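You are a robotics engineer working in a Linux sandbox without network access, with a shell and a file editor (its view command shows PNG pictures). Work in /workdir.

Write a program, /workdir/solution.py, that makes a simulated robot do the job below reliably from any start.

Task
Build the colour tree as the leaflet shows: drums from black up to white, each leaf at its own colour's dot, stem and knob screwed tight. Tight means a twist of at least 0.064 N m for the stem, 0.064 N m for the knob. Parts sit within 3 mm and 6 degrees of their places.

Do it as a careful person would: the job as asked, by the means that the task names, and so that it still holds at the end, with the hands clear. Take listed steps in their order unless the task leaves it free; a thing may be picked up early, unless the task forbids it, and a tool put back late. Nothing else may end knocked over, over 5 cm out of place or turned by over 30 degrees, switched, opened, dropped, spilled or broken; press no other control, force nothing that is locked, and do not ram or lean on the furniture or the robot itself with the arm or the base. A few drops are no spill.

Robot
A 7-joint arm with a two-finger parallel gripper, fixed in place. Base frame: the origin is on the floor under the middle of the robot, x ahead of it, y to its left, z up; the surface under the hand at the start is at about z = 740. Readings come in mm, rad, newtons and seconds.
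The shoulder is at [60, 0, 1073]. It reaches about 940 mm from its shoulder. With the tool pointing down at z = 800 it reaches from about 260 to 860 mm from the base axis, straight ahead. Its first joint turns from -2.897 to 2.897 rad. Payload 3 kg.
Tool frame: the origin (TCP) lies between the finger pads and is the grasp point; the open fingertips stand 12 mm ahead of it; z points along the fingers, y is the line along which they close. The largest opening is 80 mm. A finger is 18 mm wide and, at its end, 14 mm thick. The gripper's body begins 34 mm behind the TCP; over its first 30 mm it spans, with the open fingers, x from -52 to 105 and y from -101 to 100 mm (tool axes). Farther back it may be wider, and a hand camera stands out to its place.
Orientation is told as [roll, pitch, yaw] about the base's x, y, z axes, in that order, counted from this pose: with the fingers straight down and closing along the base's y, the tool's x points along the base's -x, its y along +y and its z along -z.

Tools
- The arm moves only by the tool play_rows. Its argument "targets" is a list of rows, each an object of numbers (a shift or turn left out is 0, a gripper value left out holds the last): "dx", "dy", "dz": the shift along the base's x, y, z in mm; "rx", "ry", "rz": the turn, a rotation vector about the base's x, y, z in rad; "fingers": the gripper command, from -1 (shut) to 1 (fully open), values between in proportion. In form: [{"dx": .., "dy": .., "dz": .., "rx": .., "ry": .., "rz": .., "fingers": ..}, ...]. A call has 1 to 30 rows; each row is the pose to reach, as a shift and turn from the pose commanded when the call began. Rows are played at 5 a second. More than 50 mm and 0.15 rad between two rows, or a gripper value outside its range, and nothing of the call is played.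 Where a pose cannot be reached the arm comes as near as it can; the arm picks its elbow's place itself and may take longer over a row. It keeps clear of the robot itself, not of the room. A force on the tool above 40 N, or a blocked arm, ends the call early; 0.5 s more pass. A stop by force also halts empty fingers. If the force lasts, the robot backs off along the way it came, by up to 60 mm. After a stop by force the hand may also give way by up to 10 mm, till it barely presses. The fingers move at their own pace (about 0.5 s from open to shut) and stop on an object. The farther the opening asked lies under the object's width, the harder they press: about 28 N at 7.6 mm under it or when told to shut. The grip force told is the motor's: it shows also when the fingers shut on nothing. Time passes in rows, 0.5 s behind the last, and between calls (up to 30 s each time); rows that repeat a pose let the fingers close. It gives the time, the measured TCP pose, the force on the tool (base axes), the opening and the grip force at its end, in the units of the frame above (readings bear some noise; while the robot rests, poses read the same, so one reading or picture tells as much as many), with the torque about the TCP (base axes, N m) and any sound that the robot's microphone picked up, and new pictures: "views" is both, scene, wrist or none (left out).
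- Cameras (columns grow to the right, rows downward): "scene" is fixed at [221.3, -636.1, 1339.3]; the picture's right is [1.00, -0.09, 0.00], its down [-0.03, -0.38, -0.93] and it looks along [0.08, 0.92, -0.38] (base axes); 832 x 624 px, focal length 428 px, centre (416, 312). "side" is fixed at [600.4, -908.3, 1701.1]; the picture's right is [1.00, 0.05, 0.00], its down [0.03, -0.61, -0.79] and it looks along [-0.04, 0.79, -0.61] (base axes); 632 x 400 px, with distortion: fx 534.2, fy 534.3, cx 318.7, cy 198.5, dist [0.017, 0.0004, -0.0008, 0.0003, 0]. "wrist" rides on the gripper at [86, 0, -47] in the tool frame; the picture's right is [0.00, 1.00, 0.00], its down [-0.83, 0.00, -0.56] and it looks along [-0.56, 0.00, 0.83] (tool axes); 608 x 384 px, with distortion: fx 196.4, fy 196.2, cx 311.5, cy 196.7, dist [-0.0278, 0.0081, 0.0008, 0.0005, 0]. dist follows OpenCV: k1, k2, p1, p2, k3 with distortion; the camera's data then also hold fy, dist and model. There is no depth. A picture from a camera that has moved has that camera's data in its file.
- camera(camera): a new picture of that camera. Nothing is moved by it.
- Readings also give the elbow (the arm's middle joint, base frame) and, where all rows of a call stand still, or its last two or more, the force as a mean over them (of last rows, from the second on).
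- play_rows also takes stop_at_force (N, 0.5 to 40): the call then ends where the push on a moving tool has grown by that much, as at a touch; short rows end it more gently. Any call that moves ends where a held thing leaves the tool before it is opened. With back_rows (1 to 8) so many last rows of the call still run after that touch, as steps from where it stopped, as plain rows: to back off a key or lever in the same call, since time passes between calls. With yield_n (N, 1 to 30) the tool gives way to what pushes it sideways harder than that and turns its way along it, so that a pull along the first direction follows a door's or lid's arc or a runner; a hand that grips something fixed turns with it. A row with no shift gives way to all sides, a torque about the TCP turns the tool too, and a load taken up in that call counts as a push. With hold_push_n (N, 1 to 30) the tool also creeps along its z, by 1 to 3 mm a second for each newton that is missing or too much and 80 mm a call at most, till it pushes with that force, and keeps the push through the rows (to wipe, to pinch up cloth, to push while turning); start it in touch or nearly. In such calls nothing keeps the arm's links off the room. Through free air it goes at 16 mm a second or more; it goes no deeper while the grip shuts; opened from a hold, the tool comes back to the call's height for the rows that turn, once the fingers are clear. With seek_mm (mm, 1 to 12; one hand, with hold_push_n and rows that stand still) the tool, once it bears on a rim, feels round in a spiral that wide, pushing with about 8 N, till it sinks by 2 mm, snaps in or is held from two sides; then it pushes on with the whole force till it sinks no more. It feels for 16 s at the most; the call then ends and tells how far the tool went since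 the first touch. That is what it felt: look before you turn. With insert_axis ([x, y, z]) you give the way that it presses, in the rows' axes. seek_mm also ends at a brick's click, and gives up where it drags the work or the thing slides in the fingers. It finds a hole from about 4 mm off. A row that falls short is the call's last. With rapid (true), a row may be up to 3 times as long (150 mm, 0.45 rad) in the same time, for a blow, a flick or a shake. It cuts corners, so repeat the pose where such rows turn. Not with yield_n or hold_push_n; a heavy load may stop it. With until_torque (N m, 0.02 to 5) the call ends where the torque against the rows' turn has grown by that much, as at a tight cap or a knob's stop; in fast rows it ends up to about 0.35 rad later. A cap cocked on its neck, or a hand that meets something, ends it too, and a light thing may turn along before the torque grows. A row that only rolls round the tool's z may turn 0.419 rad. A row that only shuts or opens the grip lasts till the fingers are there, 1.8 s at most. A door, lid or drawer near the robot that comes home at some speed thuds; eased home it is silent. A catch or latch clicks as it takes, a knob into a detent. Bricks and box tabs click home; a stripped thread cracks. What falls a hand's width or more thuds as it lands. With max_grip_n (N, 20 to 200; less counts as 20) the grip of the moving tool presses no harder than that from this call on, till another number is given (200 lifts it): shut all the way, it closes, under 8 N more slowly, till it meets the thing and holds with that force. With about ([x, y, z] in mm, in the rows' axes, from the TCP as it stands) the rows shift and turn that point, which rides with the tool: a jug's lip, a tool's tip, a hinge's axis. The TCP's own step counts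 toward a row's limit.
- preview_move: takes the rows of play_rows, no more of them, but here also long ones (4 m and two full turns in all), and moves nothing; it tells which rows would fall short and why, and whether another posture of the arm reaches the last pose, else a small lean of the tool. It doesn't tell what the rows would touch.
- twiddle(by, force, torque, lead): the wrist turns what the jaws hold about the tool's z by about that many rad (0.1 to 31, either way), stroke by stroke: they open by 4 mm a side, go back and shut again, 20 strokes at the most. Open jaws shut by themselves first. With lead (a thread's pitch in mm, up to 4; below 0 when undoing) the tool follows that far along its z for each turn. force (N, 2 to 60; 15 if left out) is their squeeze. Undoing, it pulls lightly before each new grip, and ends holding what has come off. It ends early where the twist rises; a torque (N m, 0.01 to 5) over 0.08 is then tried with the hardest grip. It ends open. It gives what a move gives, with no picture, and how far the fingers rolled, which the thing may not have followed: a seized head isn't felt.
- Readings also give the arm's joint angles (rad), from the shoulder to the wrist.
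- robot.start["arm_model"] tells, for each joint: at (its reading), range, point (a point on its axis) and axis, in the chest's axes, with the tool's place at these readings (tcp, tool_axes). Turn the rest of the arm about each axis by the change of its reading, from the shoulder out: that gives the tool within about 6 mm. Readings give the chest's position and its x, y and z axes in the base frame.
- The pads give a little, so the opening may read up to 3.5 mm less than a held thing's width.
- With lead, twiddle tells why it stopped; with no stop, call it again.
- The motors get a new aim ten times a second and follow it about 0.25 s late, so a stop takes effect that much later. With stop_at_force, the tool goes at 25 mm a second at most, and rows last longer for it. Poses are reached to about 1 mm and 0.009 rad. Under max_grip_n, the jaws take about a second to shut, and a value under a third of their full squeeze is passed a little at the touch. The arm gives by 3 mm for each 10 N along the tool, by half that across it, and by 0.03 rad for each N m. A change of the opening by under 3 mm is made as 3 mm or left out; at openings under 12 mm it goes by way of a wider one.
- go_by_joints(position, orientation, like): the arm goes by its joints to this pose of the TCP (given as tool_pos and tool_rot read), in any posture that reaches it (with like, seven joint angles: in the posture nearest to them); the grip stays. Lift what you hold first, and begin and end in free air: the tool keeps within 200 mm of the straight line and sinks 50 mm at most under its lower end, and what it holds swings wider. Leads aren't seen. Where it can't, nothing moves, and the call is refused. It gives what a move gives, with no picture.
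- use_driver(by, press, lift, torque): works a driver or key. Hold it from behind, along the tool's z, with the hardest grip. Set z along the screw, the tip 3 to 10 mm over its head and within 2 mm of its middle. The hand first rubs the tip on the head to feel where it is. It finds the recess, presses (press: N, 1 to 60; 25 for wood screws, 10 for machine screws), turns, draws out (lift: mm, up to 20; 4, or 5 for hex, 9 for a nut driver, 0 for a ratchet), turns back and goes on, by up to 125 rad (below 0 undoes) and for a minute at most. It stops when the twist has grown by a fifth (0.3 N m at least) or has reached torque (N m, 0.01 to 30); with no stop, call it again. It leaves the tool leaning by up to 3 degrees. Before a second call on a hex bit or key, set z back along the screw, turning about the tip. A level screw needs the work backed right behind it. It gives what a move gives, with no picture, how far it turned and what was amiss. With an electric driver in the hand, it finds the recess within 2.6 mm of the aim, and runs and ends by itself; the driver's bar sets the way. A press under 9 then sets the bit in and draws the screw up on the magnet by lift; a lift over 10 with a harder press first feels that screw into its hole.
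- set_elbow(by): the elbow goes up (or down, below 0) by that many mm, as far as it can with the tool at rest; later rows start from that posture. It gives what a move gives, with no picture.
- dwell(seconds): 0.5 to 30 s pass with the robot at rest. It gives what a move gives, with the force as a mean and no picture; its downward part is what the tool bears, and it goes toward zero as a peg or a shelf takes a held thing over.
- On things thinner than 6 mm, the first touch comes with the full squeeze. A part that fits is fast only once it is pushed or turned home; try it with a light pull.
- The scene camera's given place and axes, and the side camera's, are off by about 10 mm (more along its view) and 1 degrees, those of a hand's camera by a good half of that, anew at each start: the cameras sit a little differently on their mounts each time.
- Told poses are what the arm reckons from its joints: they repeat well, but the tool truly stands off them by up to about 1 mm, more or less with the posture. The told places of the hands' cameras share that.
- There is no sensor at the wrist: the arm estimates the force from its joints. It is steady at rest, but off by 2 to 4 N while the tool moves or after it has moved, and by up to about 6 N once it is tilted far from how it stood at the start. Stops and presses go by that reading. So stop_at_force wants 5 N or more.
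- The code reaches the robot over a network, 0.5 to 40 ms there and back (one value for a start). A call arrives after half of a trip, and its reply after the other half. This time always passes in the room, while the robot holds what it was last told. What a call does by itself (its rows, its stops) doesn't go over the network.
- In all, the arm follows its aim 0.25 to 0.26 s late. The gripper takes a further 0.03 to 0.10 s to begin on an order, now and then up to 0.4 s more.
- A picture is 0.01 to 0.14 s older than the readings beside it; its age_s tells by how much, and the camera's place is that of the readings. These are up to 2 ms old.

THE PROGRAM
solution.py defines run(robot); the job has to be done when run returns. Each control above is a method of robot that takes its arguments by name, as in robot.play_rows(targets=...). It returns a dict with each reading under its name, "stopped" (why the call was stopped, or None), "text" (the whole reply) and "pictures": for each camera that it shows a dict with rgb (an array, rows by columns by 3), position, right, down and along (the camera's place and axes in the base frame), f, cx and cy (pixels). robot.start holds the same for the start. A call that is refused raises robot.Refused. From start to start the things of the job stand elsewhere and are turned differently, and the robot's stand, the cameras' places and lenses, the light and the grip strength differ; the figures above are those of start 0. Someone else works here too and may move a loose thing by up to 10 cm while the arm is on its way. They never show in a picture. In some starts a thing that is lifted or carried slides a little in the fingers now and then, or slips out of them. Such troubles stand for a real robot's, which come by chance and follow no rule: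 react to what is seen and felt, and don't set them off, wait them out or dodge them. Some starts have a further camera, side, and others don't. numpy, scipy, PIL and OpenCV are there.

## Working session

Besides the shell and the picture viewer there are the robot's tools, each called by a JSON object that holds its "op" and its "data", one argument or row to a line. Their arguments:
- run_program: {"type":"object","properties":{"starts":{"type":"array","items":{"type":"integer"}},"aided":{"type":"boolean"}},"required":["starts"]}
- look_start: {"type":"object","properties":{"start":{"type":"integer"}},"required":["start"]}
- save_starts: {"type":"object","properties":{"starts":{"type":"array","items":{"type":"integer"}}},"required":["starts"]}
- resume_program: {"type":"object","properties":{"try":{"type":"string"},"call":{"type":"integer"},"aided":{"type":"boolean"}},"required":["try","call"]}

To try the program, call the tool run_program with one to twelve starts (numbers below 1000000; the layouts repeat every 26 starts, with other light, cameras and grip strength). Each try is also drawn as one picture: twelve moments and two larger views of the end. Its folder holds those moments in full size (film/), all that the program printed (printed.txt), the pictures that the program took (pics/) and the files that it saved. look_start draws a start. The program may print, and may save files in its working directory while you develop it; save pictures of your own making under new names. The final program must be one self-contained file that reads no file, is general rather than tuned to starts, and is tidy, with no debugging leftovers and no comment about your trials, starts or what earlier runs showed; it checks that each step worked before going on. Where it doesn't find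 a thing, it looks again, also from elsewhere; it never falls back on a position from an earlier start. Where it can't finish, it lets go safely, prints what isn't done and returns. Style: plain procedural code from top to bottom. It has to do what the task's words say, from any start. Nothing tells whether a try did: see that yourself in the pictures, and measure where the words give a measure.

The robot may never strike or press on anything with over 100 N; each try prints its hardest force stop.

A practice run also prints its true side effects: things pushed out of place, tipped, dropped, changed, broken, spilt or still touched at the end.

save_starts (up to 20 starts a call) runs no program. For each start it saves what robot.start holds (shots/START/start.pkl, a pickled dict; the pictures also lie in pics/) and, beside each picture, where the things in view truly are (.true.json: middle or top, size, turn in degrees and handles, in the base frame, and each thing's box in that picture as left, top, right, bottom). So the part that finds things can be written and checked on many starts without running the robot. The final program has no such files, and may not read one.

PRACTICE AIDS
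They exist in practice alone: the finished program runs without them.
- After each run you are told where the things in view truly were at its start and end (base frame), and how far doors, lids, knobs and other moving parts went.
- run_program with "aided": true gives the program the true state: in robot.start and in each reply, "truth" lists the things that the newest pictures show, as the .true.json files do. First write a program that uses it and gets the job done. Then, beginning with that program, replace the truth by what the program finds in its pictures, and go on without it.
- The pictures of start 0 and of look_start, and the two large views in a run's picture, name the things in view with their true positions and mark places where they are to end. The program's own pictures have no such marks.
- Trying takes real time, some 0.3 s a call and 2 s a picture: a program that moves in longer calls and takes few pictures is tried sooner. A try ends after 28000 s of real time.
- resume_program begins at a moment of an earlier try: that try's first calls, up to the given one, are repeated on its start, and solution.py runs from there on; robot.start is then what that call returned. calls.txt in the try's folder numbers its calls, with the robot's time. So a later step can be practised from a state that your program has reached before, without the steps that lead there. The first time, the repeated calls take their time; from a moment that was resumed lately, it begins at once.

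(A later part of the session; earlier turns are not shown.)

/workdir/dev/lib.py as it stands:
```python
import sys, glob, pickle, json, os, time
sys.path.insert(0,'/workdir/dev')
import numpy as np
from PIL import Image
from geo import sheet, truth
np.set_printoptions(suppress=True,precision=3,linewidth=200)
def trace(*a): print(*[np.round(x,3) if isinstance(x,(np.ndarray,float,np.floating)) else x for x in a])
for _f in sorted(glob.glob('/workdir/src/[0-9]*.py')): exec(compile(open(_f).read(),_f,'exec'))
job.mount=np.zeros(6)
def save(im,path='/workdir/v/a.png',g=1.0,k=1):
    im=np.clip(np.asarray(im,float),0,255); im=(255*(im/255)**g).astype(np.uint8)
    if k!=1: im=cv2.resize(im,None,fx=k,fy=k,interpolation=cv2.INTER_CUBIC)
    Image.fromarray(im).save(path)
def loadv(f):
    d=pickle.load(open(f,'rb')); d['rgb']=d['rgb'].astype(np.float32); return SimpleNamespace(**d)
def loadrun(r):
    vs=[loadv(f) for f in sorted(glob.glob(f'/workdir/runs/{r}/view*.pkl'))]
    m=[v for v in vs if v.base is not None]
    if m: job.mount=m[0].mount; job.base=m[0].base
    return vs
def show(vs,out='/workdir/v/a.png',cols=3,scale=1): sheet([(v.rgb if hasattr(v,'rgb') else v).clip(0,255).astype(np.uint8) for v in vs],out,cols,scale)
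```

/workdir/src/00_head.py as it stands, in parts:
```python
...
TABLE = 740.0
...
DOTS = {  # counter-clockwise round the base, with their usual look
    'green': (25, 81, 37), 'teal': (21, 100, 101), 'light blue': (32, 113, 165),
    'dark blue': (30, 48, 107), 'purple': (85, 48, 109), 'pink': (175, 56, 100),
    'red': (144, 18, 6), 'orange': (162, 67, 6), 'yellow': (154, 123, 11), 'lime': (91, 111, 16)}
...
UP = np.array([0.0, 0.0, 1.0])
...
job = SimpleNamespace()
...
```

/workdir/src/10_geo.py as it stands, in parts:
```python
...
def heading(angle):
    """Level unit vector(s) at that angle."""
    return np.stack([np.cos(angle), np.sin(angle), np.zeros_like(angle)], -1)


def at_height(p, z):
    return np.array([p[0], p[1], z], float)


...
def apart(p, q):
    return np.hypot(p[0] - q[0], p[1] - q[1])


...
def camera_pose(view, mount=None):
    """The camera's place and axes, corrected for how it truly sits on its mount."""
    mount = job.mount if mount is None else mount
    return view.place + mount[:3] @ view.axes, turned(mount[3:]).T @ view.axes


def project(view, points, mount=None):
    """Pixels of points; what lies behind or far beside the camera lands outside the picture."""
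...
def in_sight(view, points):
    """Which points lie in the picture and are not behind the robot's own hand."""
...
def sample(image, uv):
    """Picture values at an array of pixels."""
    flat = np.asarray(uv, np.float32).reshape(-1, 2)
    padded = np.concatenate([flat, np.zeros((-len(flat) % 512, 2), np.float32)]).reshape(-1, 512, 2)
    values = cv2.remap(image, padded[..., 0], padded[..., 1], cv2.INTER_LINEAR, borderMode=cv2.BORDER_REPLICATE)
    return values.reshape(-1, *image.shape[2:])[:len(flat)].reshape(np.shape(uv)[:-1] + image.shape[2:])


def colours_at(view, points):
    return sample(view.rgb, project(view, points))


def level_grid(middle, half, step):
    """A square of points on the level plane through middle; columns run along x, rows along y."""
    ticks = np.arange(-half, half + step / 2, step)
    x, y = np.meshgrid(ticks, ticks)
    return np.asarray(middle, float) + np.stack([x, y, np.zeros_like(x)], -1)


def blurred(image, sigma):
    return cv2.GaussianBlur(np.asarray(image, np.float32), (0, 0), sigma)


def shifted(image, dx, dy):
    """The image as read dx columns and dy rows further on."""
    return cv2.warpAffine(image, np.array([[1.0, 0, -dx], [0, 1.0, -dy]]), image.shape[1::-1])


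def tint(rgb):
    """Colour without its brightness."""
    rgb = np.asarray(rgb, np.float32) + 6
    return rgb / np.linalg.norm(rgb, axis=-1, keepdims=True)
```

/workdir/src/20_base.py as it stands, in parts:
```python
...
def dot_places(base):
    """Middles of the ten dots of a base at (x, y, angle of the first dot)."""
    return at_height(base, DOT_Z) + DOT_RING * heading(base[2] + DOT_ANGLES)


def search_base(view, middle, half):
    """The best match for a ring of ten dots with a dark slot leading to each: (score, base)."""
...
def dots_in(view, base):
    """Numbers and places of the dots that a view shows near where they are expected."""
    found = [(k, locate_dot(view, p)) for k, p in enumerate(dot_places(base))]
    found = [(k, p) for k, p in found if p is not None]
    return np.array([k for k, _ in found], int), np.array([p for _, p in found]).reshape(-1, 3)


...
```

```bash
cd /workdir; grep -h calib runs/009_*/log.txt runs/010_*/log.txt; grep -c short runs/010_*/log.txt; grep -h -A12 "^short" runs/010_*/log.txt | head -30 | cut -c1-250; cat > dev/t2.py <<'EOF'
from lib import *
for r in sorted(os.listdir('/workdir/runs')):
    if r[:3] not in ('009','010'): continue
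    vs=loadrun(r)[:6]; S=[]
    for v in vs:
        sc,b=search_base(v,job.base,110)
        n,p=dots_in(v,b); S.append((v,n,project(v,p)))
    def mis(x,k):
        dots=dot_places(x[:3])+UP*x[3]; e=[]
        for v,n,uv in S:
            q=project(v,dots[n],x[4:10])
            if k>=1: q=v.centre+(q-v.centre)*(1+x[10])
            if k>=3: q=q+x[11:13]
            if k>=4: q=q+(q-v.centre)*x[13]*(((q-v.centre)/v.focal)**2).sum(-1,keepdims=True)
            e.append((q-uv).ravel())
        return np.concatenate(e)
    print(r)
    for k in (0,1,4):
        f=least_squares(mis,np.r_[job.base,0,job.mount,np.zeros(k)],args=(k,),loss='soft_l1',f_scale=0.3,x_scale='jac')
        print('  ',f.x,np.sqrt(np.mean(f.fun**2)).round(3))
EOF
cd dev; python3 t2.py
```

```text
calibration [558.125 274.449   0.157  -0.403  -3.519   4.181  -4.107  -0.006   0.011  -0.006] 0.07 [10, 10, 10, 10, 10, 10]
calibration [629.43  276.956   0.156   0.27   -4.724  -2.248   0.641   0.007  -0.004   0.005] 0.087 [10, 10, 10, 10, 10, 10]
calibration [558.505 277.617   0.16   -0.769  -4.995   1.13    4.794   0.006  -0.001  -0.005] 0.064 [10, 10, 10, 10, 10, 10]
calibration [487.033 273.509   0.154  -1.047  -4.48   -0.095  15.874  -0.006  -0.004   0.001] 0.061 [10, 10, 7, 10, 10, 10]
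calibration [593.628 382.913   0.158  -0.74    2.504   2.386   2.535   0.002  -0.003   0.012] 0.07 [10, 10, 10, 10, 10, 10]
calibration [628.898 344.507   0.158   0.624   1.153  -2.403   7.839  -0.002  -0.004   0.001] 0.069 [10, 10, 10, 10, 10, 10]
calibration [489.338 346.789   0.156  -0.753   1.782   1.33   -6.129   0.004  -0.014   0.002] 0.07 [10, 10, 10, 10, 10, 10]
calibration [381.795 451.81    0.157  -0.001   7.774   4.584  17.239   0.002  -0.001   0.003] 0.045 [10, 10, 6, 10, 6, 10]
calibration [522.949 239.086   0.156  -0.097   1.21   -1.484 -16.411  -0.002   0.012  -0.01 ] 0.058 [9, 10, 6, 10, 9, 10]
calibration [595.617 169.96    0.155  -0.375  -1.776   1.834  -3.713  -0.014   0.002   0.017] 0.128 [10, 10, 10, 10, 10, 10]
calibration [524.482 381.358   0.158  -1.269   3.804  -2.206  -3.203  -0.001   0.003  -0.002] 0.062 [10, 10, 10, 10, 10, 10]
calibration [664.519 241.906   0.161  -1.215   0.673  -1.852  -0.278   0.003  -0.004  -0.005] 0.053 [10, 10, 10, 10, 10, 10]
calibration [ 591.3   -149.764    5.655   -0.986   -1.507   -3.011    1.335   -0.011    0.006   -0.002] 0.073 [10, 10, 10, 10, 10, 10]
calibration [524.715 240.392   0.151  -0.113  -1.173   1.014   1.935  -0.006  -0.009   0.004] 0.055 [10, 10, 10, 10, 10, 10]
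runs/010_start26/log.txt:0
runs/010_start28/log.txt:0
runs/010_start33/log.txt:8
runs/010_start35/log.txt:8
runs/010_start38/log.txt:0
runs/010_start39/log.txt:0
runs/010_start40/log.txt:0
runs/010_start43/log.txt:0
runs/010_start47/log.txt:0
runs/010_start50/log.txt:8
runs/010_start51/log.txt:0
runs/010_start56/log.txt:0
short time_s: 14.3
tool_pos: [619.2, 437.8, 961.9]
tool_rot: [0.0, 0.412, 0.888]
ft_force: [0.3, -0.2, 0.8]
wrist_torque: [-0.29, -0.15, -0.04]
opening: 80.0
grip_force: 0.0
joint angles: [0.731, 1.136, -0.136, 0.511, 0.028, 1.899, -0.236]
elbow: [305.8, 205.9, 1131.7]
out of reach, approached as far as the arm can: row 13 (row 13: the arm is stretched; short by 3.0 mm and 0.017 rad)
joints allow a turn about the tool's z of: [2.269, -3.491]
chest position: [0.1, 0.0, 1073.0]
chest axes: [[1.0, 0.0, 0.0], [0.0, 1.0, 0.0], [0.0, 0.0, 1.0]]
--
short time_s: 15.4
tool_pos: [619.2, 437.3, 961.6]
tool_rot: [0.0, 0.416, 0.897]
ft_force: [-0.1, 0.2, 1.6]
wrist_torque: [-0.21, -0.06, -0.08]
opening: 80.0
grip_force: 0.0
joint angles: [0.731, 1.14, -0.131, 0.506, 0.023, 1.904, -0.243]
elbow: [305.8, 206.0, 1131.0]
out of reach, approached as far as the arm can: row 2 (row 2: the arm is stretched; short by 5.0 mm and 0.035 rad)
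joints allow a turn about the tool's z of: [2.269, -3.491]
chest position: [0.1, 0.0, 1073.0]
chest axes: [[1.0, 0.0, 0.0], [0.0, 1.0, 0.0], [0.0, 0.0, 1.0]]
--
short time_s: 16.4
tool_pos: [617.4, 437.1, 960.5]
009_start0
   [558.129 274.447   0.157  -0.482  -3.523   4.171  -4.037  -0.006   0.011  -0.006] 0.096
   [558.133 274.445   0.157  -0.477  -3.507   4.14   -3.693  -0.006   0.011  -0.005  -0.001] 0.095
   [558.122 274.432   0.157  -0.463  -3.551   3.993  -3.757   0.002   0.01   -0.006  -0.001  -0.208  -1.708   0.013] 0.092
009_start19
   [629.426 276.956   0.156   0.334  -4.737  -2.222   0.586   0.007  -0.004   0.005] 0.109
   [629.425 276.957   0.156   0.33   -4.74   -2.223   0.484   0.007  -0.004   0.005   0.   ] 0.109
   [629.412 276.96    0.155   0.322  -4.805  -2.191   0.068   0.007  -0.006   0.005   0.001  -0.4     0.124   0.002] 0.108
010_start26
   [558.51  277.613   0.159  -0.874  -4.997   1.134   4.892   0.006  -0.001  -0.005] 0.093
   [558.515 277.609   0.159  -0.867  -4.955   1.064   5.6     0.006  -0.001  -0.005  -0.003] 0.091
   [558.514 277.608   0.159  -0.85   -4.963   1.02    5.963   0.007  -0.002  -0.005  -0.004  -0.315  -0.233  -0.001] 0.089
010_start28
   [487.022 273.513   0.154  -1.09   -4.563  -0.168  15.944  -0.006  -0.004   0.001] 0.101
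   [487.022 273.507   0.153  -1.075  -4.46   -0.309  16.842  -0.006  -0.004   0.001  -0.004] 0.097
   [487.019 273.519   0.154  -0.99   -4.478  -0.578  17.541  -0.002  -0.005   0.     -0.006  -0.292  -1.1     0.002] 0.088
010_start33
   [593.637 382.913   0.158  -0.876   2.512   2.362   2.656   0.002  -0.003   0.012] 0.101
   [593.629 382.917   0.158  -0.884   2.431   2.339   2.093   0.002  -0.003   0.011   0.002] 0.1
   [593.627 382.917   0.158  -0.843   2.381   2.17    2.708   0.004  -0.004   0.011   0.     -0.335  -0.588   0.001] 0.097
010_start35
   [628.889 344.507   0.158   0.76    1.147  -2.356   7.715  -0.002  -0.004   0.001] 0.109
   [628.889 344.506   0.158   0.761   1.149  -2.354   7.74   -0.002  -0.004   0.001  -0.   ] 0.109
   [628.893 344.509   0.159   0.81    1.181  -2.598   8.739   0.002  -0.004   0.001  -0.003  -0.018  -1.104   0.002] 0.104
010_start38
   [489.347 346.785   0.156  -0.877   1.794   1.346  -6.007   0.004  -0.014   0.002] 0.095
   [489.343 346.784   0.156  -0.885   1.723   1.392  -6.437   0.004  -0.013   0.002   0.002] 0.094
   [489.339 346.78    0.156  -0.829   1.571   1.126  -5.669   0.009  -0.015   0.001  -0.001  -0.426  -1.163   0.006] 0.086
010_start39
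   [381.778 451.84    0.157  -0.123   7.722   4.38   17.418   0.002  -0.001   0.004] 0.071
   [381.78  451.84    0.157  -0.122   7.768   4.357  17.623   0.002  -0.001   0.004  -0.001] 0.071
   [381.777 451.845   0.157  -0.043   7.896   4.084  18.242   0.004  -0.001   0.003  -0.003   0.016  -0.606  -0.   ] 0.064
010_start40
   [522.953 239.065   0.157  -0.037   1.416  -1.488 -16.356  -0.002   0.012  -0.011] 0.111
   [522.958 239.061   0.157  -0.002   1.446  -1.65  -15.394  -0.003   0.012  -0.011  -0.004] 0.109
   [522.951 239.072   0.157   0.113   1.49   -1.807 -13.125  -0.003   0.011  -0.011  -0.009  -0.202   0.012  -0.016] 0.099
010_start43
   [595.621 169.954   0.155  -0.465  -1.788   1.794  -3.636  -0.014   0.002   0.018] 0.192
   [595.624 169.969   0.154  -0.449  -1.546   1.914  -5.695  -0.014   0.001   0.018   0.008] 0.186
   [595.622 169.966   0.154  -0.434  -1.611   1.849  -5.707  -0.012  -0.002   0.019   0.008  -0.675  -0.301   0.001] 0.183
010_start47
   [524.491 381.356   0.158  -1.4     3.802  -2.213  -3.08   -0.001   0.003  -0.002] 0.092
   [524.485 381.354   0.158  -1.408   3.731  -2.199  -3.438  -0.      0.003  -0.002   0.001] 0.091
   [524.484 381.356   0.158  -1.388   3.782  -2.258  -3.119   0.001   0.003  -0.002   0.001   0.079  -0.275  -0.001] 0.09
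010_start50
   [664.529 241.902   0.161  -1.388   0.706  -1.885  -0.124   0.003  -0.004  -0.005] 0.098
   [664.534 241.892   0.161  -1.359   0.655  -1.848   0.669   0.003  -0.003  -0.005  -0.003] 0.095
   [664.535 241.892   0.161  -1.327   0.656  -1.966   1.116   0.006  -0.003  -0.005  -0.004   0.004  -0.648   0.003] 0.094
010_start51
   [ 591.302 -149.772    5.655   -1.099   -1.518   -3.028    1.436   -0.011    0.006   -0.002] 0.146
   [ 591.308 -149.74     5.655   -1.117   -1.31    -2.978   -0.534   -0.01     0.006   -0.002    0.008] 0.124
   [ 591.295 -149.735    5.656   -1.008   -1.739   -3.459    0.671   -0.009    0.007   -0.002    0.004    0.058   -0.587   -0.001] 0.117
010_start56
   [524.717 240.389   0.15   -0.138  -1.17    1.015   1.959  -0.006  -0.009   0.004] 0.108
   [524.717 240.39    0.15   -0.141  -1.173   1.034   1.849  -0.006  -0.009   0.004   0.   ] 0.108
   [524.712 240.39    0.15   -0.142  -1.183   0.996   1.68   -0.002  -0.011   0.004   0.001  -0.313  -0.665   0.005] 0.107
```

```bash
cd /workdir/dev; cat > t3.py <<'EOF'
from lib import *
ims=[]
for r in sys.argv[1:]:
    vs=loadrun(r)
    ring=at_height(job.base,TABLE)+135*heading(np.arange(90)*np.pi/45)
    tab=np.median(np.concatenate([colours_at(v,ring)[in_sight(v,ring)] for v in vs[1:6]]),0)
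    print(r,tab)
    grid=level_grid(at_height(job.base,TABLE+12),560,2.)
    acc=[]
    for v in vs:
        im=blurred(v.rgb,0.7)
        L=np.log((im+4)/(tab+4)); g=L.mean(2); ch=L-g[...,None]
        d=np.linalg.norm(ch,axis=2)
        f=np.maximum(d/0.25,np.clip((-g-0.5)/0.6,0,9)).clip(0,1).astype(np.float32)
        a=sample(f,project(v,grid)); a[~in_sight(v,grid)]=np.nan; acc.append(a)
    acc=np.array(acc)
    m=np.nan_to_num(np.nanpercentile(acc,20,axis=0),nan=0.5) if 0 else np.sort(np.nan_to_num(acc,nan=1),0)[1]
    ims.append(np.repeat(m[::-1,:,None]*255,3,2))
show(ims,cols=3)
EOF
python3 t3.py 010_start26 010_start28 010_start33 010_start35 010_start38 010_start39 010_start40 010_start43 010_start47
```

```text
010_start26 [152.512 113.965  75.4  ]
010_start28 [118.891  93.203  61.668]
010_start33 [122.148  90.214  58.359]
010_start35 [141.967 114.32   81.467]
010_start38 [108.867  89.31   61.376]
010_start39 [103.064  79.219  55.018]
010_start40 [97.84  72.683 42.648]
010_start43 [102.139  78.402  53.582]
010_start47 [118.163  94.551  68.485]
```

View /workdir/v/a.png

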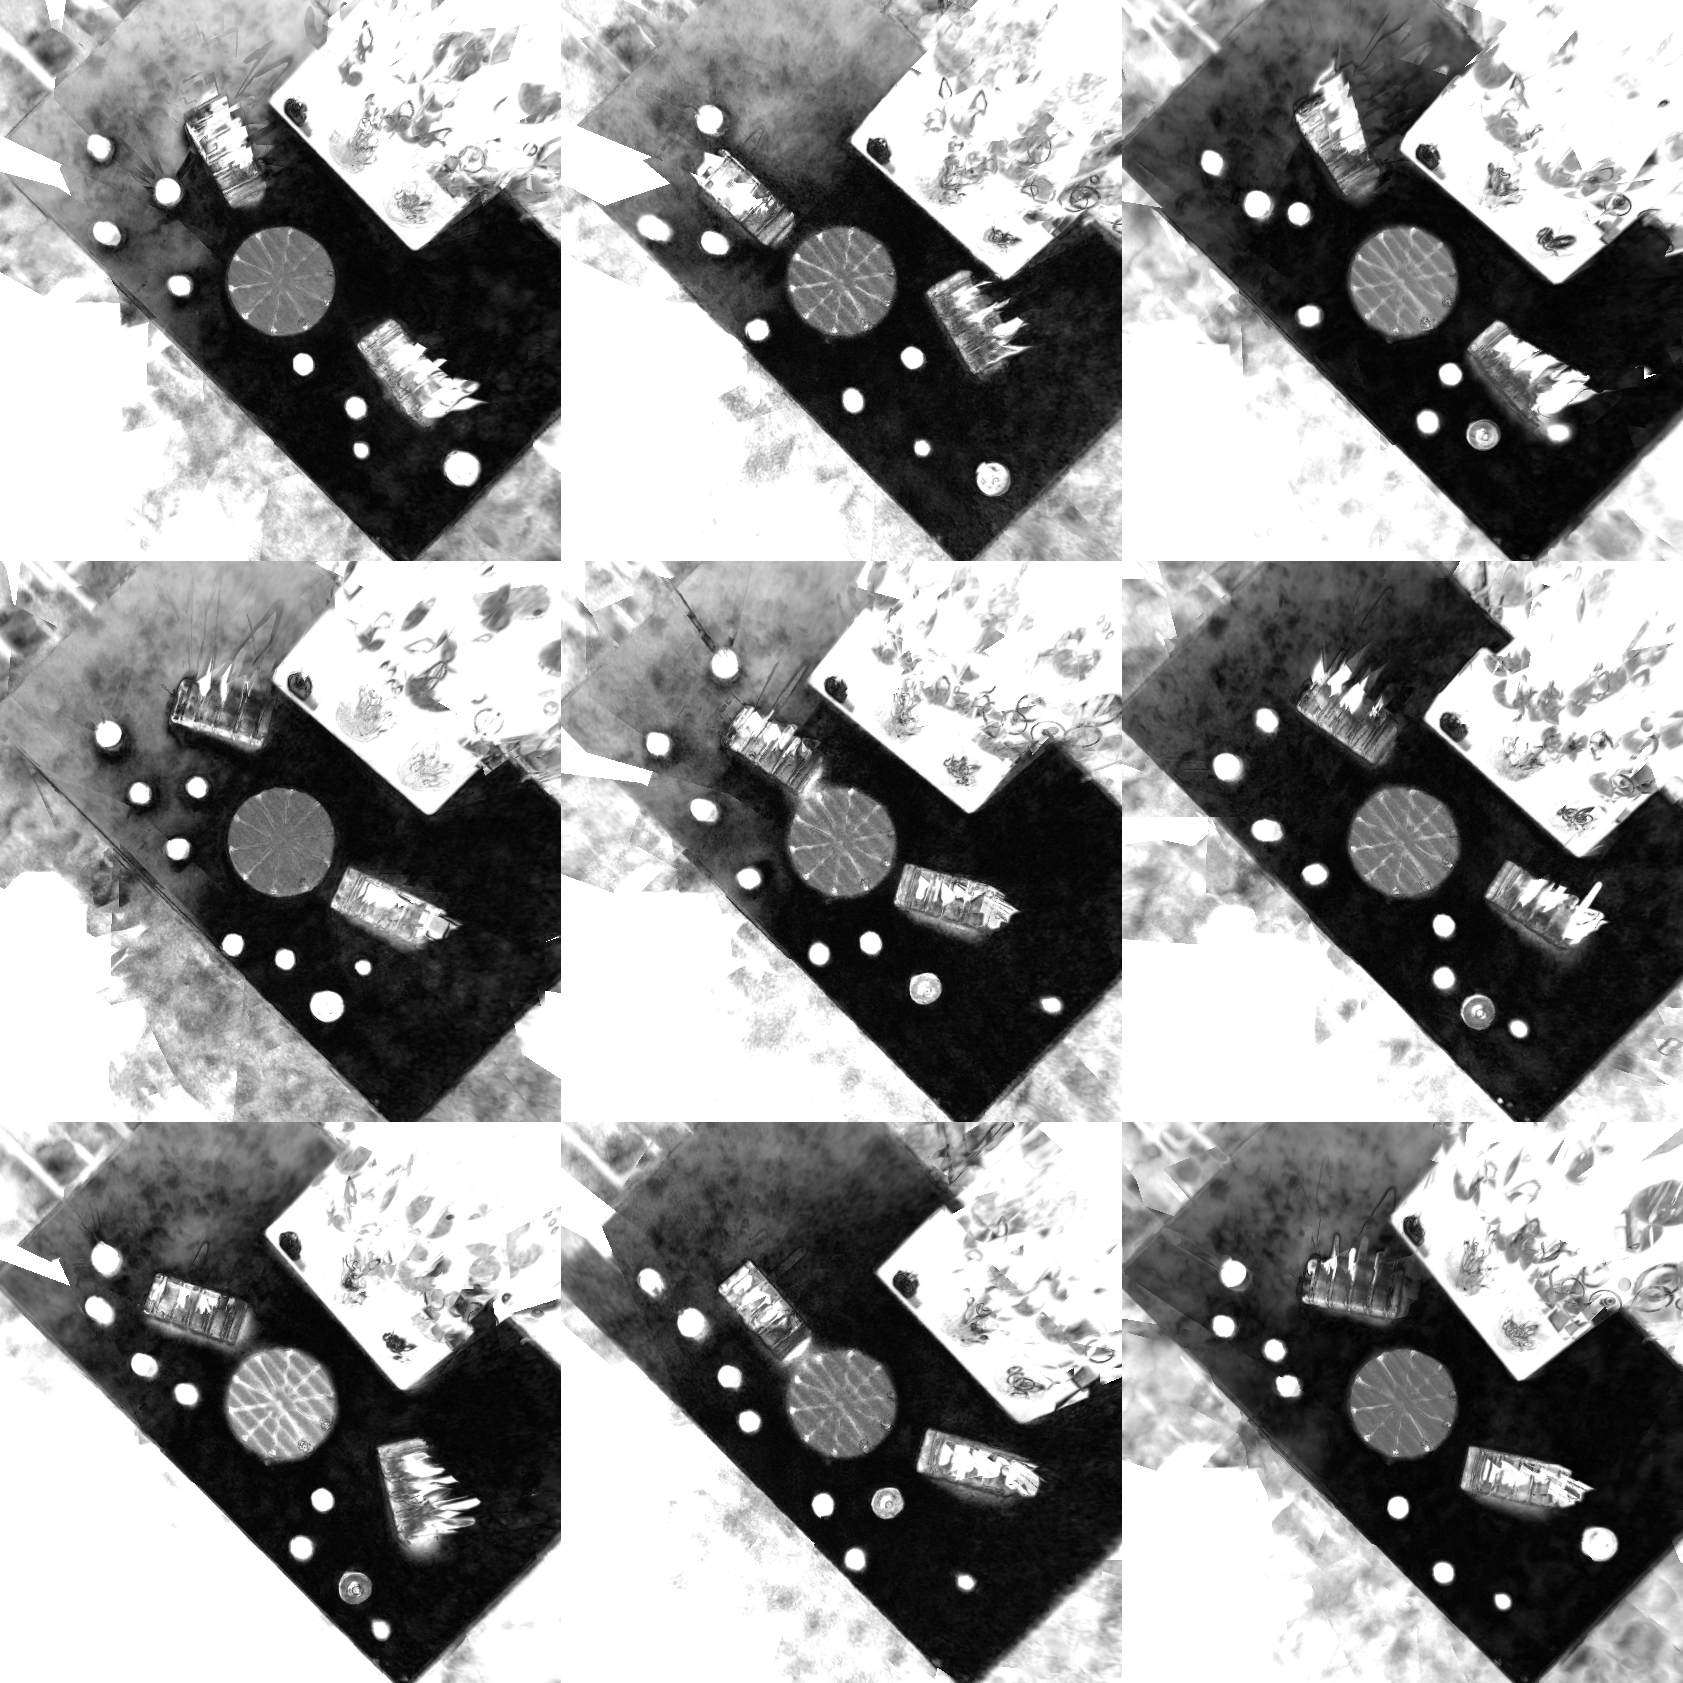

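```bash
cd /workdir; cat > src/40_round.py <<'EOF'
# ---------------------------------------------------------------- round parts

def outline(view, foot, rings, ways):
    """Points of the outline of an upright round part, for level directions ways."""
    eye = camera_pose(view)[0]
    radius, height = np.array(rings, float).T
    scale = 1 / np.maximum(eye[2] - foot[2] - height, 1)
    ring = ((((foot - eye) @ ways.T)[:, None] + radius) * scale).argmax(1)
    return foot + ways * radius[ring, None] + UP * height[ring, None]


def edge_strength(view, points, ways, ticks):
    """How sharply the colour changes at each tick along a line through each point, from 0 to 1."""
    lines = colours_at(view, points[:, None] + ticks[:, None] * ways[:, None])
    pixel = np.linalg.norm(points.mean(0) - view.place) / view.focal[0] / (ticks[1] - ticks[0])
    slope = np.linalg.norm(gaussian_filter1d(lines, 0.5 * pixel, axis=1, order=1), axis=2) * pixel
    return slope / (slope + 0.3 * job.table_colour.mean())


def best_shift(strength, ticks, ways, reach):
    """The level shift that lays an outline on the strongest edges, and their mean strength."""
    shift, rows = np.zeros(3), np.arange(len(ways))
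    for half, step in ((reach, 0.8), (0.8, 0.1)):
        shifts = level_grid(shift, half, step).reshape(-1, 3)
        columns = (shifts @ ways.T - ticks[0]) / (ticks[1] - ticks[0])
        score = map_coordinates(strength, [np.broadcast_to(rows, columns.shape), columns], order=1).mean(1)
        shift = shifts[score.argmax()]
    return shift, score.max()


def fit_round(views, foot, rings, reach=6.0):
    """Where a round part of that shape stands near foot, and how well its outline stands out."""
    ways = heading(np.arange(40) * np.pi / 20)
    ticks = np.arange(-1.5 * reach - 6, 1.5 * reach + 6, 0.25)
    strengths, seen_ways = [], []
    for view in views:
        points = outline(view, foot, rings, ways)
        seen = in_sight(view, points)
        if seen.sum() >= 16:
            strengths.append(edge_strength(view, points[seen], ways[seen], ticks))
            seen_ways.append(ways[seen])
    if not strengths:
        return foot, 0.0
    strength, ways = np.concatenate(strengths), np.concatenate(seen_ways)
    shift, score = best_shift(strength, ticks, ways, reach)
    beside = [best_shift(strength, ticks - off, ways, 0.0)[1] for off in (shift @ ways.T).mean() + np.array([0])]
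    columns = (shift @ ways.T - ticks[0]) / 0.25
    outside = map_coordinates(strength, [np.arange(len(ways)), columns + 20], order=1).mean()
    return foot + shift, score - outside


def unlike_table(view):
    """For each pixel, from 0 to 1, how little it looks like the bare table."""
    ratio = np.log((blurred(view.rgb, 0.7) + 4) / (job.table_colour + 4))
    light = ratio.mean(2)
    hue = np.linalg.norm(ratio - light[..., None], axis=2)
    return np.clip(np.maximum(hue / 0.3, (-light - 0.5) / 0.6), 0, 1).astype(np.float32)


def blobs(views, middle, half):
    """Places where something small stands on the table in nearly all views."""
    grid = level_grid(at_height(middle, TABLE + 10), half, 2.0)
    layers = [np.where(in_sight(view, grid), sample(unlike_table(view), project(view, grid)), 1) for view in views]
    taken = np.sort(layers, 0)[len(views) // 6].astype(np.float32)
    stands_out = np.zeros_like(taken)
    for radius in (11, 17, 30):
        around = [shifted(1 - taken, *way[:2] * (radius + 14) / 2) for way in heading(np.arange(16) * np.pi / 8)]
        clear = np.sort(around, 0)[3:9].mean(0)
        stands_out = np.maximum(stands_out, blurred(taken, radius / 4) + clear - 1)
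    stands_out = blurred(stands_out, 2)
    peaks = (stands_out == cv2.dilate(stands_out, np.ones((15, 15)))) & (stands_out > 0.2)
    return [at_height(p, TABLE) for p in grid[peaks][np.argsort(-stands_out[peaks])][:30]]


def shade(views, foot, inner, outer, height):
    """The colour of a level ring of a part, as a share of the table's colour beside it."""
    ways = heading(np.arange(24) * np.pi / 12)
    ring = np.concatenate([foot + UP * height + ways * radius for radius in (inner, outer)])
    beside = np.concatenate([foot + ways * radius for radius in (52, 66)])
    shares = []
    for view in views:
        steep = (view.place[2] - foot[2]) > 0.9 * apart(view.place, foot)
        if steep and in_sight(view, ring).all():
            around = colours_at(view, beside)
            bare = np.argsort(np.linalg.norm(tint(around) - tint(job.table_colour), axis=1))[:24]
            shares.append(np.median(colours_at(view, ring), 0) / (np.percentile(around[bare], 65, axis=0) + 1))
    return np.median(shares, 0) if shares else np.zeros(3)


EOF
cat >> src/00_head.py <<'EOF'
SHAPES = {  # outlines of the round parts as (radius, height)
    'drum': ((19.6, 0), (19.6, 24)), 'knob': ((14, 0), (14, 14), (9, 20)),
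    'holder': ((25.5, 0), (25.5, 20)), 'crown': ((35.3, 0), (35.3, 3))}


EOF
cat >> dev/lib.py <<'EOF'
def table_colour(vs):
    ring=at_height(job.base,TABLE)+135*heading(np.arange(90)*np.pi/45)
    job.table_colour=np.median(np.concatenate([colours_at(v,ring)[in_sight(v,ring)] for v in vs[1:6]]),0)
def truth_of(vs):
    T={}
    for v in vs:
        for t in v.truth or []: T[t['name'].replace(' colour leaf','')]=t
    return T
R10=sorted(r for r in os.listdir('/workdir/runs') if r[:3]=='010')
EOF
cat > dev/t4.py <<'EOF'
from lib import *
for r in sys.argv[1:] or R10:
    vs=loadrun(r); table_colour(vs); T=truth_of(vs); t0=time.time()
    B=blobs(vs,job.base,700); print(r,len(B),round(time.time()-t0,1))
    for p in B:
        f={k:fit_round(vs,p,s,8) for k,s in SHAPES.items()}
        k=max(f,key=lambda k:f[k][1]); q=f[k][0]
        n=min(T,key=lambda n:apart(T[n]['centre'],q))
        print('  ',k,q[:2].round(1),np.round([x[1] for x in f.values()],2),shade(vs,q,*{'drum':(10,15,24),'knob':(3,8,19),'holder':(12,20,20),'crown':(20,30,3)}[k]).round(2),(n,(q[:2]-T[n]['centre'][:2]).round(1)) if apart(T[n]['centre'],q)<15 else '')
EOF
cd dev; python3 t4.py 010_start26 010_start33 010_start39 010_start47
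```

```text
010_start26 24 2.2
   drum [603.9 110.3] [0.37 0.08 0.13 0.06] [1.06 1.27 1.81] ('pale grey drum', array([-0.1,  2.3]))
   knob [720.3 -61.9] [0.19 0.33 0.14 0.03] [0.23 0.29 0.44] 
   drum [708.5  24.1] [0.46 0.03 0.18 0.11] [0.23 0.29 0.45] ('black drum', array([0.5, 2.1]))
   crown [ 931.2 -103.9] [ 0.07 -0.01  0.06  0.27] [0.67 0.56 0.28] ('crown disc', array([1.2, 1.1]))
   drum [357.7 267.3] [0.44 0.07 0.18 0.1 ] [0.48 0.56 0.78] ('dark grey drum', array([-0.3,  1.3]))
   knob [1072.9   82.3] [0.01 0.03 0.03 0.03] [1. 1. 1.] 
   holder [334.7 454.5] [0.11 0.04 0.29 0.09] [1.16 1.41 1.96] 
   crown [1071.5   -4. ] [0.01 0.   0.01 0.02] [0.99 0.98 0.97] 
   drum [197.5 544.8] [0.27 0.13 0.12 0.1 ] [0.91 1.05 1.35] ('mid grey drum', array([-0.5,  0.8]))
   drum [212.8 370.6] [0.41 0.17 0.22 0.13] [1.26 1.51 2.01] ('white drum', array([-1.2,  1.6]))
   knob [559.9 639.3] [0.05 0.08 0.04 0.03] [0.83 0.92 1.16] 
   knob [843.5 152.6] [0.04 0.05 0.04 0.02] [0.9  0.74 0.79] 
   crown [1181.7  105.7] [0.01 0.02 0.02 0.03] [0. 0. 0.] 
   drum [181.4 463.8] [0.01 0.   0.   0.01] [1.01 1.02 1.02] 
   knob [779.7 181.2] [0.04 0.06 0.05 0.02] [0.94 0.8  0.73] 
   drum [730.9 155.1] [0.1  0.08 0.04 0.02] [0.93 0.77 0.63] 
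   drum [581.3 608.4] [0.04 0.02 0.03 0.01] [0.78 0.77 0.68] 
   knob [889.3 105. ] [0.06 0.08 0.04 0.02] [0.78 1.07 1.35] 
   crown [915.7 440.4] [0.02 0.03 0.02 0.03] [1.05 1.03 1.31] 
   knob [480.3 213.2] [0.07 0.07 0.01 0.01] [0.57 0.43 0.43] 
   knob [493.6 520.2] [0.01 0.04 0.03 0.01] [0.42 0.58 0.27] 
   knob [168.6 754.1] [0.12 0.14 0.05 0.01] [0.86 0.86 0.85] 
   holder [485.5 443.6] [0.02 0.02 0.02 0.02] [0.56 0.49 0.49] 
   holder [835.8 370.4] [0.09 0.04 0.1  0.04] [1.07 1.25 1.7 ] 
010_start33 30 1.8
   drum [688.8 195.8] [0.34 0.09 0.15 0.05] [1.14 1.39 1.99] ('pale grey drum', array([-0.2,  0.8]))
   drum [407.  312.3] [0.44 0.01 0.22 0.09] [0.45 0.54 0.78] ('dark grey drum', array([0. , 0.3]))
   drum [387.4 515.6] [0.44 0.13 0.22 0.08] [1.4  1.74 2.51] ('white drum', array([-0.6,  0.6]))
   drum [643.8 101.3] [0.42 0.03 0.17 0.09] [0.25 0.33 0.52] ('black drum', array([-0.2,  0.3]))
   holder [305.3 533. ] [0.09 0.05 0.26 0.08] [1.27 1.59 2.37] 
   knob [1075.5  191.5] [0.02 0.06 0.02 0.01] [0. 0. 0.] 
   crown [760.6  69.2] [0.08 0.06 0.07 0.26] [0.56 0.48 0.38] ('crown disc', array([ 0.6, -0.8]))
   drum [213.5 617.7] [0.22 0.03 0.12 0.09] [0.85 1.02 1.41] ('mid grey drum', array([-0.5,  0.7]))
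   drum [1170.   220.1] [0.01 0.   0.   0.01] [0. 0. 0.] 
   drum [1044.8  196.5] [0.04 0.02 0.01 0.  ] [0.98 0.98 0.96] 
   knob [910.1  78.2] [0.09 0.16 0.07 0.04] [0.26 0.35 0.53] 
   knob [1002.4  154.2] [0.03 0.06 0.03 0.02] [0.99 1.05 1.47] 
   drum [1065.5   72.1] [0.02 0.01 0.   0.01] [1.03 1.01 0.99] 
   drum [611.2 649.6] [0.08 0.07 0.06 0.05] [0.82 0.94 1.25] 
   drum [1122.8  431.2] [0.04 0.04 0.02 0.01] [0. 0. 0.] 
   knob [1138.9  228.7] [0.01 0.02 0.01 0.01] [0. 0. 0.] 
   drum [152.2 725. ] [0.05 0.01 0.03 0.02] [1.04 1.05 1.06] 
   drum [975.9 201.7] [0.05 0.04 0.01 0.01] [0.97 0.97 0.95] 
   knob [504.3 668.5] [0.02 0.04 0.03 0.03] [0.43 0.52 0.34] 
   drum [777.2 293.2] [0.05 0.03 0.04 0.03] [0.87 0.78 0.71] 
   knob [814.3 242.8] [0.02 0.02 0.01 0.01] [0.56 0.51 1.11] 
   crown [1180.4  173.7] [0.   0.02 0.02 0.03] [0. 0. 0.] 
   holder [426.2 811.1] [0.03 0.03 0.03 0.03] [0.66 0.71 0.7 ] 
   knob [623.8 602.5] [ 0.04  0.09  0.03 -0.  ] [0.72 0.73 0.76] 
   drum [432.3 830.1] [0.03 0.02 0.03 0.03] [0.83 1.02 0.99] 
   knob [640.9 847.5] [0.01 0.03 0.   0.02] [1.02 1.01 1.02] 
   drum [670.8 816.9] [0.06 0.02 0.05 0.02] [1.04 1.05 1.06] 
   knob [424.3 990.1] [0.01 0.02 0.02 0.02] [0. 0. 0.] 
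   holder [740.4 261.7] [0.04 0.04 0.06 0.04] [0.88 0.81 0.72] 
   drum [403.8 993.6] [ 0.03  0.    0.02 -0.01] [0. 0. 0.] 
010_start39 30 1.8
   drum [464.3 283.4] [0.38 0.09 0.15 0.07] [1.09 1.35 1.89] ('pale grey drum', array([ 0.3, -0.6]))
   knob [615.9  75.8] [0.16 0.32 0.11 0.04] [0.25 0.33 0.51] 
   drum [207.2 386.3] [0.46 0.05 0.17 0.09] [0.45 0.54 0.78] ('dark grey drum', array([ 0.2, -0.7]))
   crown [537.4 107. ] [0.09 0.11 0.06 0.32] [0.45 0.41 0.38] ('crown disc', array([ 1.4, -3. ]))
   drum [464.  179.2] [0.43 0.04 0.16 0.04] [0.27 0.36 0.53] ('black drum', array([-0. , -0.8]))
   drum [112.6 473. ] [0.4  0.17 0.21 0.15] [1.37 1.67 2.32] ('white drum', array([-2.4, -1. ]))
   holder [ 32.8 600.1] [0.12 0.07 0.31 0.1 ] [1.14 1.4  2.02] 
   drum [110.4 693.4] [0.21 0.04 0.1  0.06] [0.83 0.99 1.37] ('mid grey drum', array([-0.6, -0.6]))
   knob [867.8 364. ] [0.02 0.06 0.02 0.01] [0.98 0.97 0.96] 
   knob [832.4 399.2] [0.02 0.04 0.03 0.  ] [1.   1.   0.99] 
   knob [321.2 779. ] [0.01 0.05 0.04 0.  ] [1.01 0.85 0.55] 
   knob [448.7 705.3] [0.07 0.1  0.05 0.04] [0.63 0.72 1.02] 
   crown [254.6 845. ] [0.03 0.03 0.02 0.04] [1.   1.   0.97] 
   crown [323.  713.6] [0.02 0.01 0.03 0.03] [0.55 0.68 0.4 ] 
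   knob [803.5 381.3] [0.02 0.05 0.04 0.02] [1.05 1.04 0.99] 
   crown [499.7 862.1] [0.01 0.03 0.03 0.04] [1.04 1.04 1.03] 
   knob [302.9 736. ] [0.02 0.03 0.02 0.02] [0.74 0.85 0.36] 
   holder [726.6 269.1] [0.02 0.02 0.04 0.02] [0.39 0.5  0.86] 
   holder [267.  809.9] [0.03 0.04 0.05 0.04] [1.01 1.03 1.02] 
   drum [640.3 341.4] [0.02 0.02 0.01 0.  ] [0.91 0.68 0.8 ] 
   drum [ 341.4 1125.1] [0.03 0.02 0.02 0.03] [0. 0. 0.] 
   drum [693.  353.6] [0.04 0.02 0.03 0.03] [0.53 0.89 1.11] 
   drum [572.3 345. ] [0.07 0.06 0.06 0.04] [0.82 0.67 0.69] 
   holder [221.3 740.7] [0.04 0.03 0.05 0.05] [0.53 0.51 0.48] 
   drum [903.  540.6] [0.05 0.02 0.01 0.03] [1.33 1.56 2.14] 
   knob [181.4 808.6] [0.02 0.04 0.02 0.  ] [0.87 1.06 1.04] 
   knob [1073.1  368.4] [ 0.02  0.03  0.01 -0.  ] [0. 0. 0.] 
   drum [213.3 845. ] [0.05 0.01 0.04 0.03] [0.95 0.99 0.98] 
   drum [-101.4  597. ] [0.07 0.06 0.02 0.03] [0.76 0.79 0.81] 
   drum [598.1 384.1] [0.06 0.06 0.04 0.03] [0.65 0.51 0.77] 
010_start47 30 1.8
   drum [515.6 171.9] [0.37 0.13 0.14 0.06] [1.1  1.35 1.89] ('pale grey drum', array([ 1.6, -0.1]))
   drum [606.4  42.1] [0.49 0.07 0.2  0.05] [0.23 0.3  0.44] ('black drum', array([1.4, 0.1]))
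   knob [726.3 -17.2] [0.17 0.33 0.13 0.05] [0.26 0.33 0.47] 
   crown [927.3  98.6] [ 0.1  -0.02  0.05  0.32] [0.57 0.49 0.35] ('crown disc', array([ 1.3, -1.4]))
   drum [269.  485.7] [0.39 0.05 0.16 0.11] [0.49 0.58 0.82] ('dark grey drum', array([ 2. , -1.3]))
   drum [297.3 413.1] [0.42 0.14 0.21 0.11] [1.37 1.64 2.19] ('white drum', array([ 1.3, -0.9]))
   drum [168.3 533.4] [0.24 0.05 0.14 0.1 ] [0.82 0.99 1.37] ('mid grey drum', array([ 2.3, -0.6]))
   holder [189.7 634.9] [0.07 0.09 0.31 0.15] [1.36 1.64 2.2 ] 
   drum [919.2 223.7] [0.04 0.02 0.03 0.  ] [1.   1.   1.01] 
   holder [ 87.7 528.6] [ 0.01  0.01  0.03 -0.01] [1. 1. 1.] 
   drum [913.3 200.1] [0.06 0.06 0.03 0.04] [0.99 0.99 1.03] 
   drum [1170.5  286.9] [0.02 0.01 0.01 0.01] [0. 0. 0.] 
   knob [1063.3  154. ] [ 0.  0. -0.  0.] [0.98 0.97 0.96] 
   drum [413.7 660.6] [0.05 0.03 0.02 0.03] [0.58 0.74 0.84] 
   knob [ 75.3 713.3] [0.04 0.07 0.04 0.03] [1.02 1.02 1.06] 
   knob [523.3 753. ] [0.06 0.12 0.04 0.06] [0.84 0.93 1.18] 
   holder [372.8 659.8] [0.03 0.03 0.04 0.03] [0.49 0.64 0.75] 
   knob [476.5 663.8] [0.03 0.03 0.02 0.01] [0.78 0.87 0.33] 
   drum [111.1 749.3] [0.05 0.02 0.05 0.04] [1.05 1.07 1.1 ] 
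   holder [337.6 670.1] [0.04 0.02 0.05 0.01] [0.98 0.92 0.91] 
   knob [1093.7  189.8] [-0.    0.01 -0.    0.  ] [0. 0. 0.] 
   drum [701.6 239.7] [0.04 0.03 0.03 0.01] [0.69 0.52 1.43] ('red', array([-1.4,  7.7]))
   crown [718.5 243.8] [-0.    0.02 -0.    0.03] [0.69 0.54 1.  ] 
   drum [328.3 704.5] [0.02 0.01 0.02 0.01] [1.04 1.06 1.07] 
   knob [671.5 281.3] [0.05 0.08 0.03 0.  ] [0.95 0.83 0.75] 
   drum [351.7 992.3] [0.04 0.01 0.03 0.03] [1. 1. 1.] 
   holder [771.  459.1] [0.08 0.06 0.1  0.03] [1.15 1.35 1.79] 
   drum [643.7 221.4] [0.08 0.07 0.04 0.03] [0.83 0.74 0.68] 
   knob [488.6 473.3] [0.05 0.08 0.01 0.02] [0.73 0.69 0.9 ] 
   holder [419.7 735.2] [0.02 0.02 0.05 0.01] [1.03 1.04 1.05] 
```

```bash
cd /workdir/dev; cat > t5.py <<'EOF'
from lib import *
def hs(rgb):
    rgb=np.asarray(rgb,np.float32)/job.table_colour*np.array([150,118,82])/255
    h=cv2.cvtColor(rgb.reshape(-1,1,3).astype(np.float32),cv2.COLOR_RGB2HSV).reshape(rgb.shape); return h
D={n:[] for n in DOTS}; E={n:[] for n in DOTS}; rows=[]
for r in R10:
    vs=loadrun(r); table_colour(vs); T=truth_of(vs)
    dots=np.median([colours_at(v,dot_places(job.base)) for v in vs[:5]],0)
    row=[]
    for k,n in enumerate(DOTS):
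        D[n].append(hs(dots[k])); t=T[n]; u=heading(np.radians(t['yaw'])); o=at_height(t['centre'],879)-u*t['size'][0]/2
        w=np.cross(UP,u)
        # the steepest view
        v=min(vs,key=lambda v:apart(v.place,o)+1e4*(not in_sight(v,o+u*25)))
        a,b=np.meshgrid(np.arange(-15,100,1.),np.arange(-15,15,1.))
        row.append(colours_at(v,o+a[...,None]*u+b[...,None]*w))
        E[n].append(hs(np.median(colours_at(v,o+np.arange(5,45)[:,None]*u),0)))
    rows.append(np.concatenate(row,1))
for n in DOTS: 
    d=np.array(D[n]); e=np.array(E[n]); f=lambda a:(np.round(np.min(a,0),2),np.round(np.max(a,0),2))
    print(n,*f(d),'|',*f(e))
save(np.concatenate(rows,0),k=1.6,g=0.8)
EOF
python3 t5.py
```

```text
green [129.91   0.65   0.43] [137.4    0.79   0.5 ] | [90.33  0.23  0.47] [133.18   0.8    0.78]
teal [180.68   0.73   0.56] [185.78   0.83   0.64] | [167.56   0.41   0.44] [185.83   0.86   0.64]
light blue [201.52   0.5    0.76] [210.55   0.8    1.06] | [201.05   0.37   0.62] [209.88   0.75   1.19]
dark blue [223.86   0.57   0.46] [232.81   0.69   0.74] | [225.78   0.3    0.41] [248.19   0.77   0.63]
purple [271.29   0.48   0.51] [282.61   0.59   0.74] | [277.66   0.33   0.47] [295.54   0.61   0.75]
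pink [331.53   0.49   0.86] [339.03   0.67   1.03] | [327.43   0.31   0.75] [349.12   0.67   1.08]
red [5.37 0.89 0.79] [9.37 0.96 0.9 ] | [3.44 0.76 0.59] [9.87 0.95 0.82]
orange [23.26  0.82  0.88] [25.51  0.96  1.06] | [13.17  0.39  0.73] [25.01  0.92  1.1 ]
yellow [43.08  0.64  0.81] [48.46  0.91  1.04] | [43.77  0.58  0.79] [48.74  0.88  1.06]
lime [68.46  0.82  0.64] [72.62  0.94  0.79] | [63.81  0.34  0.68] [75.96  0.85  0.95]
```

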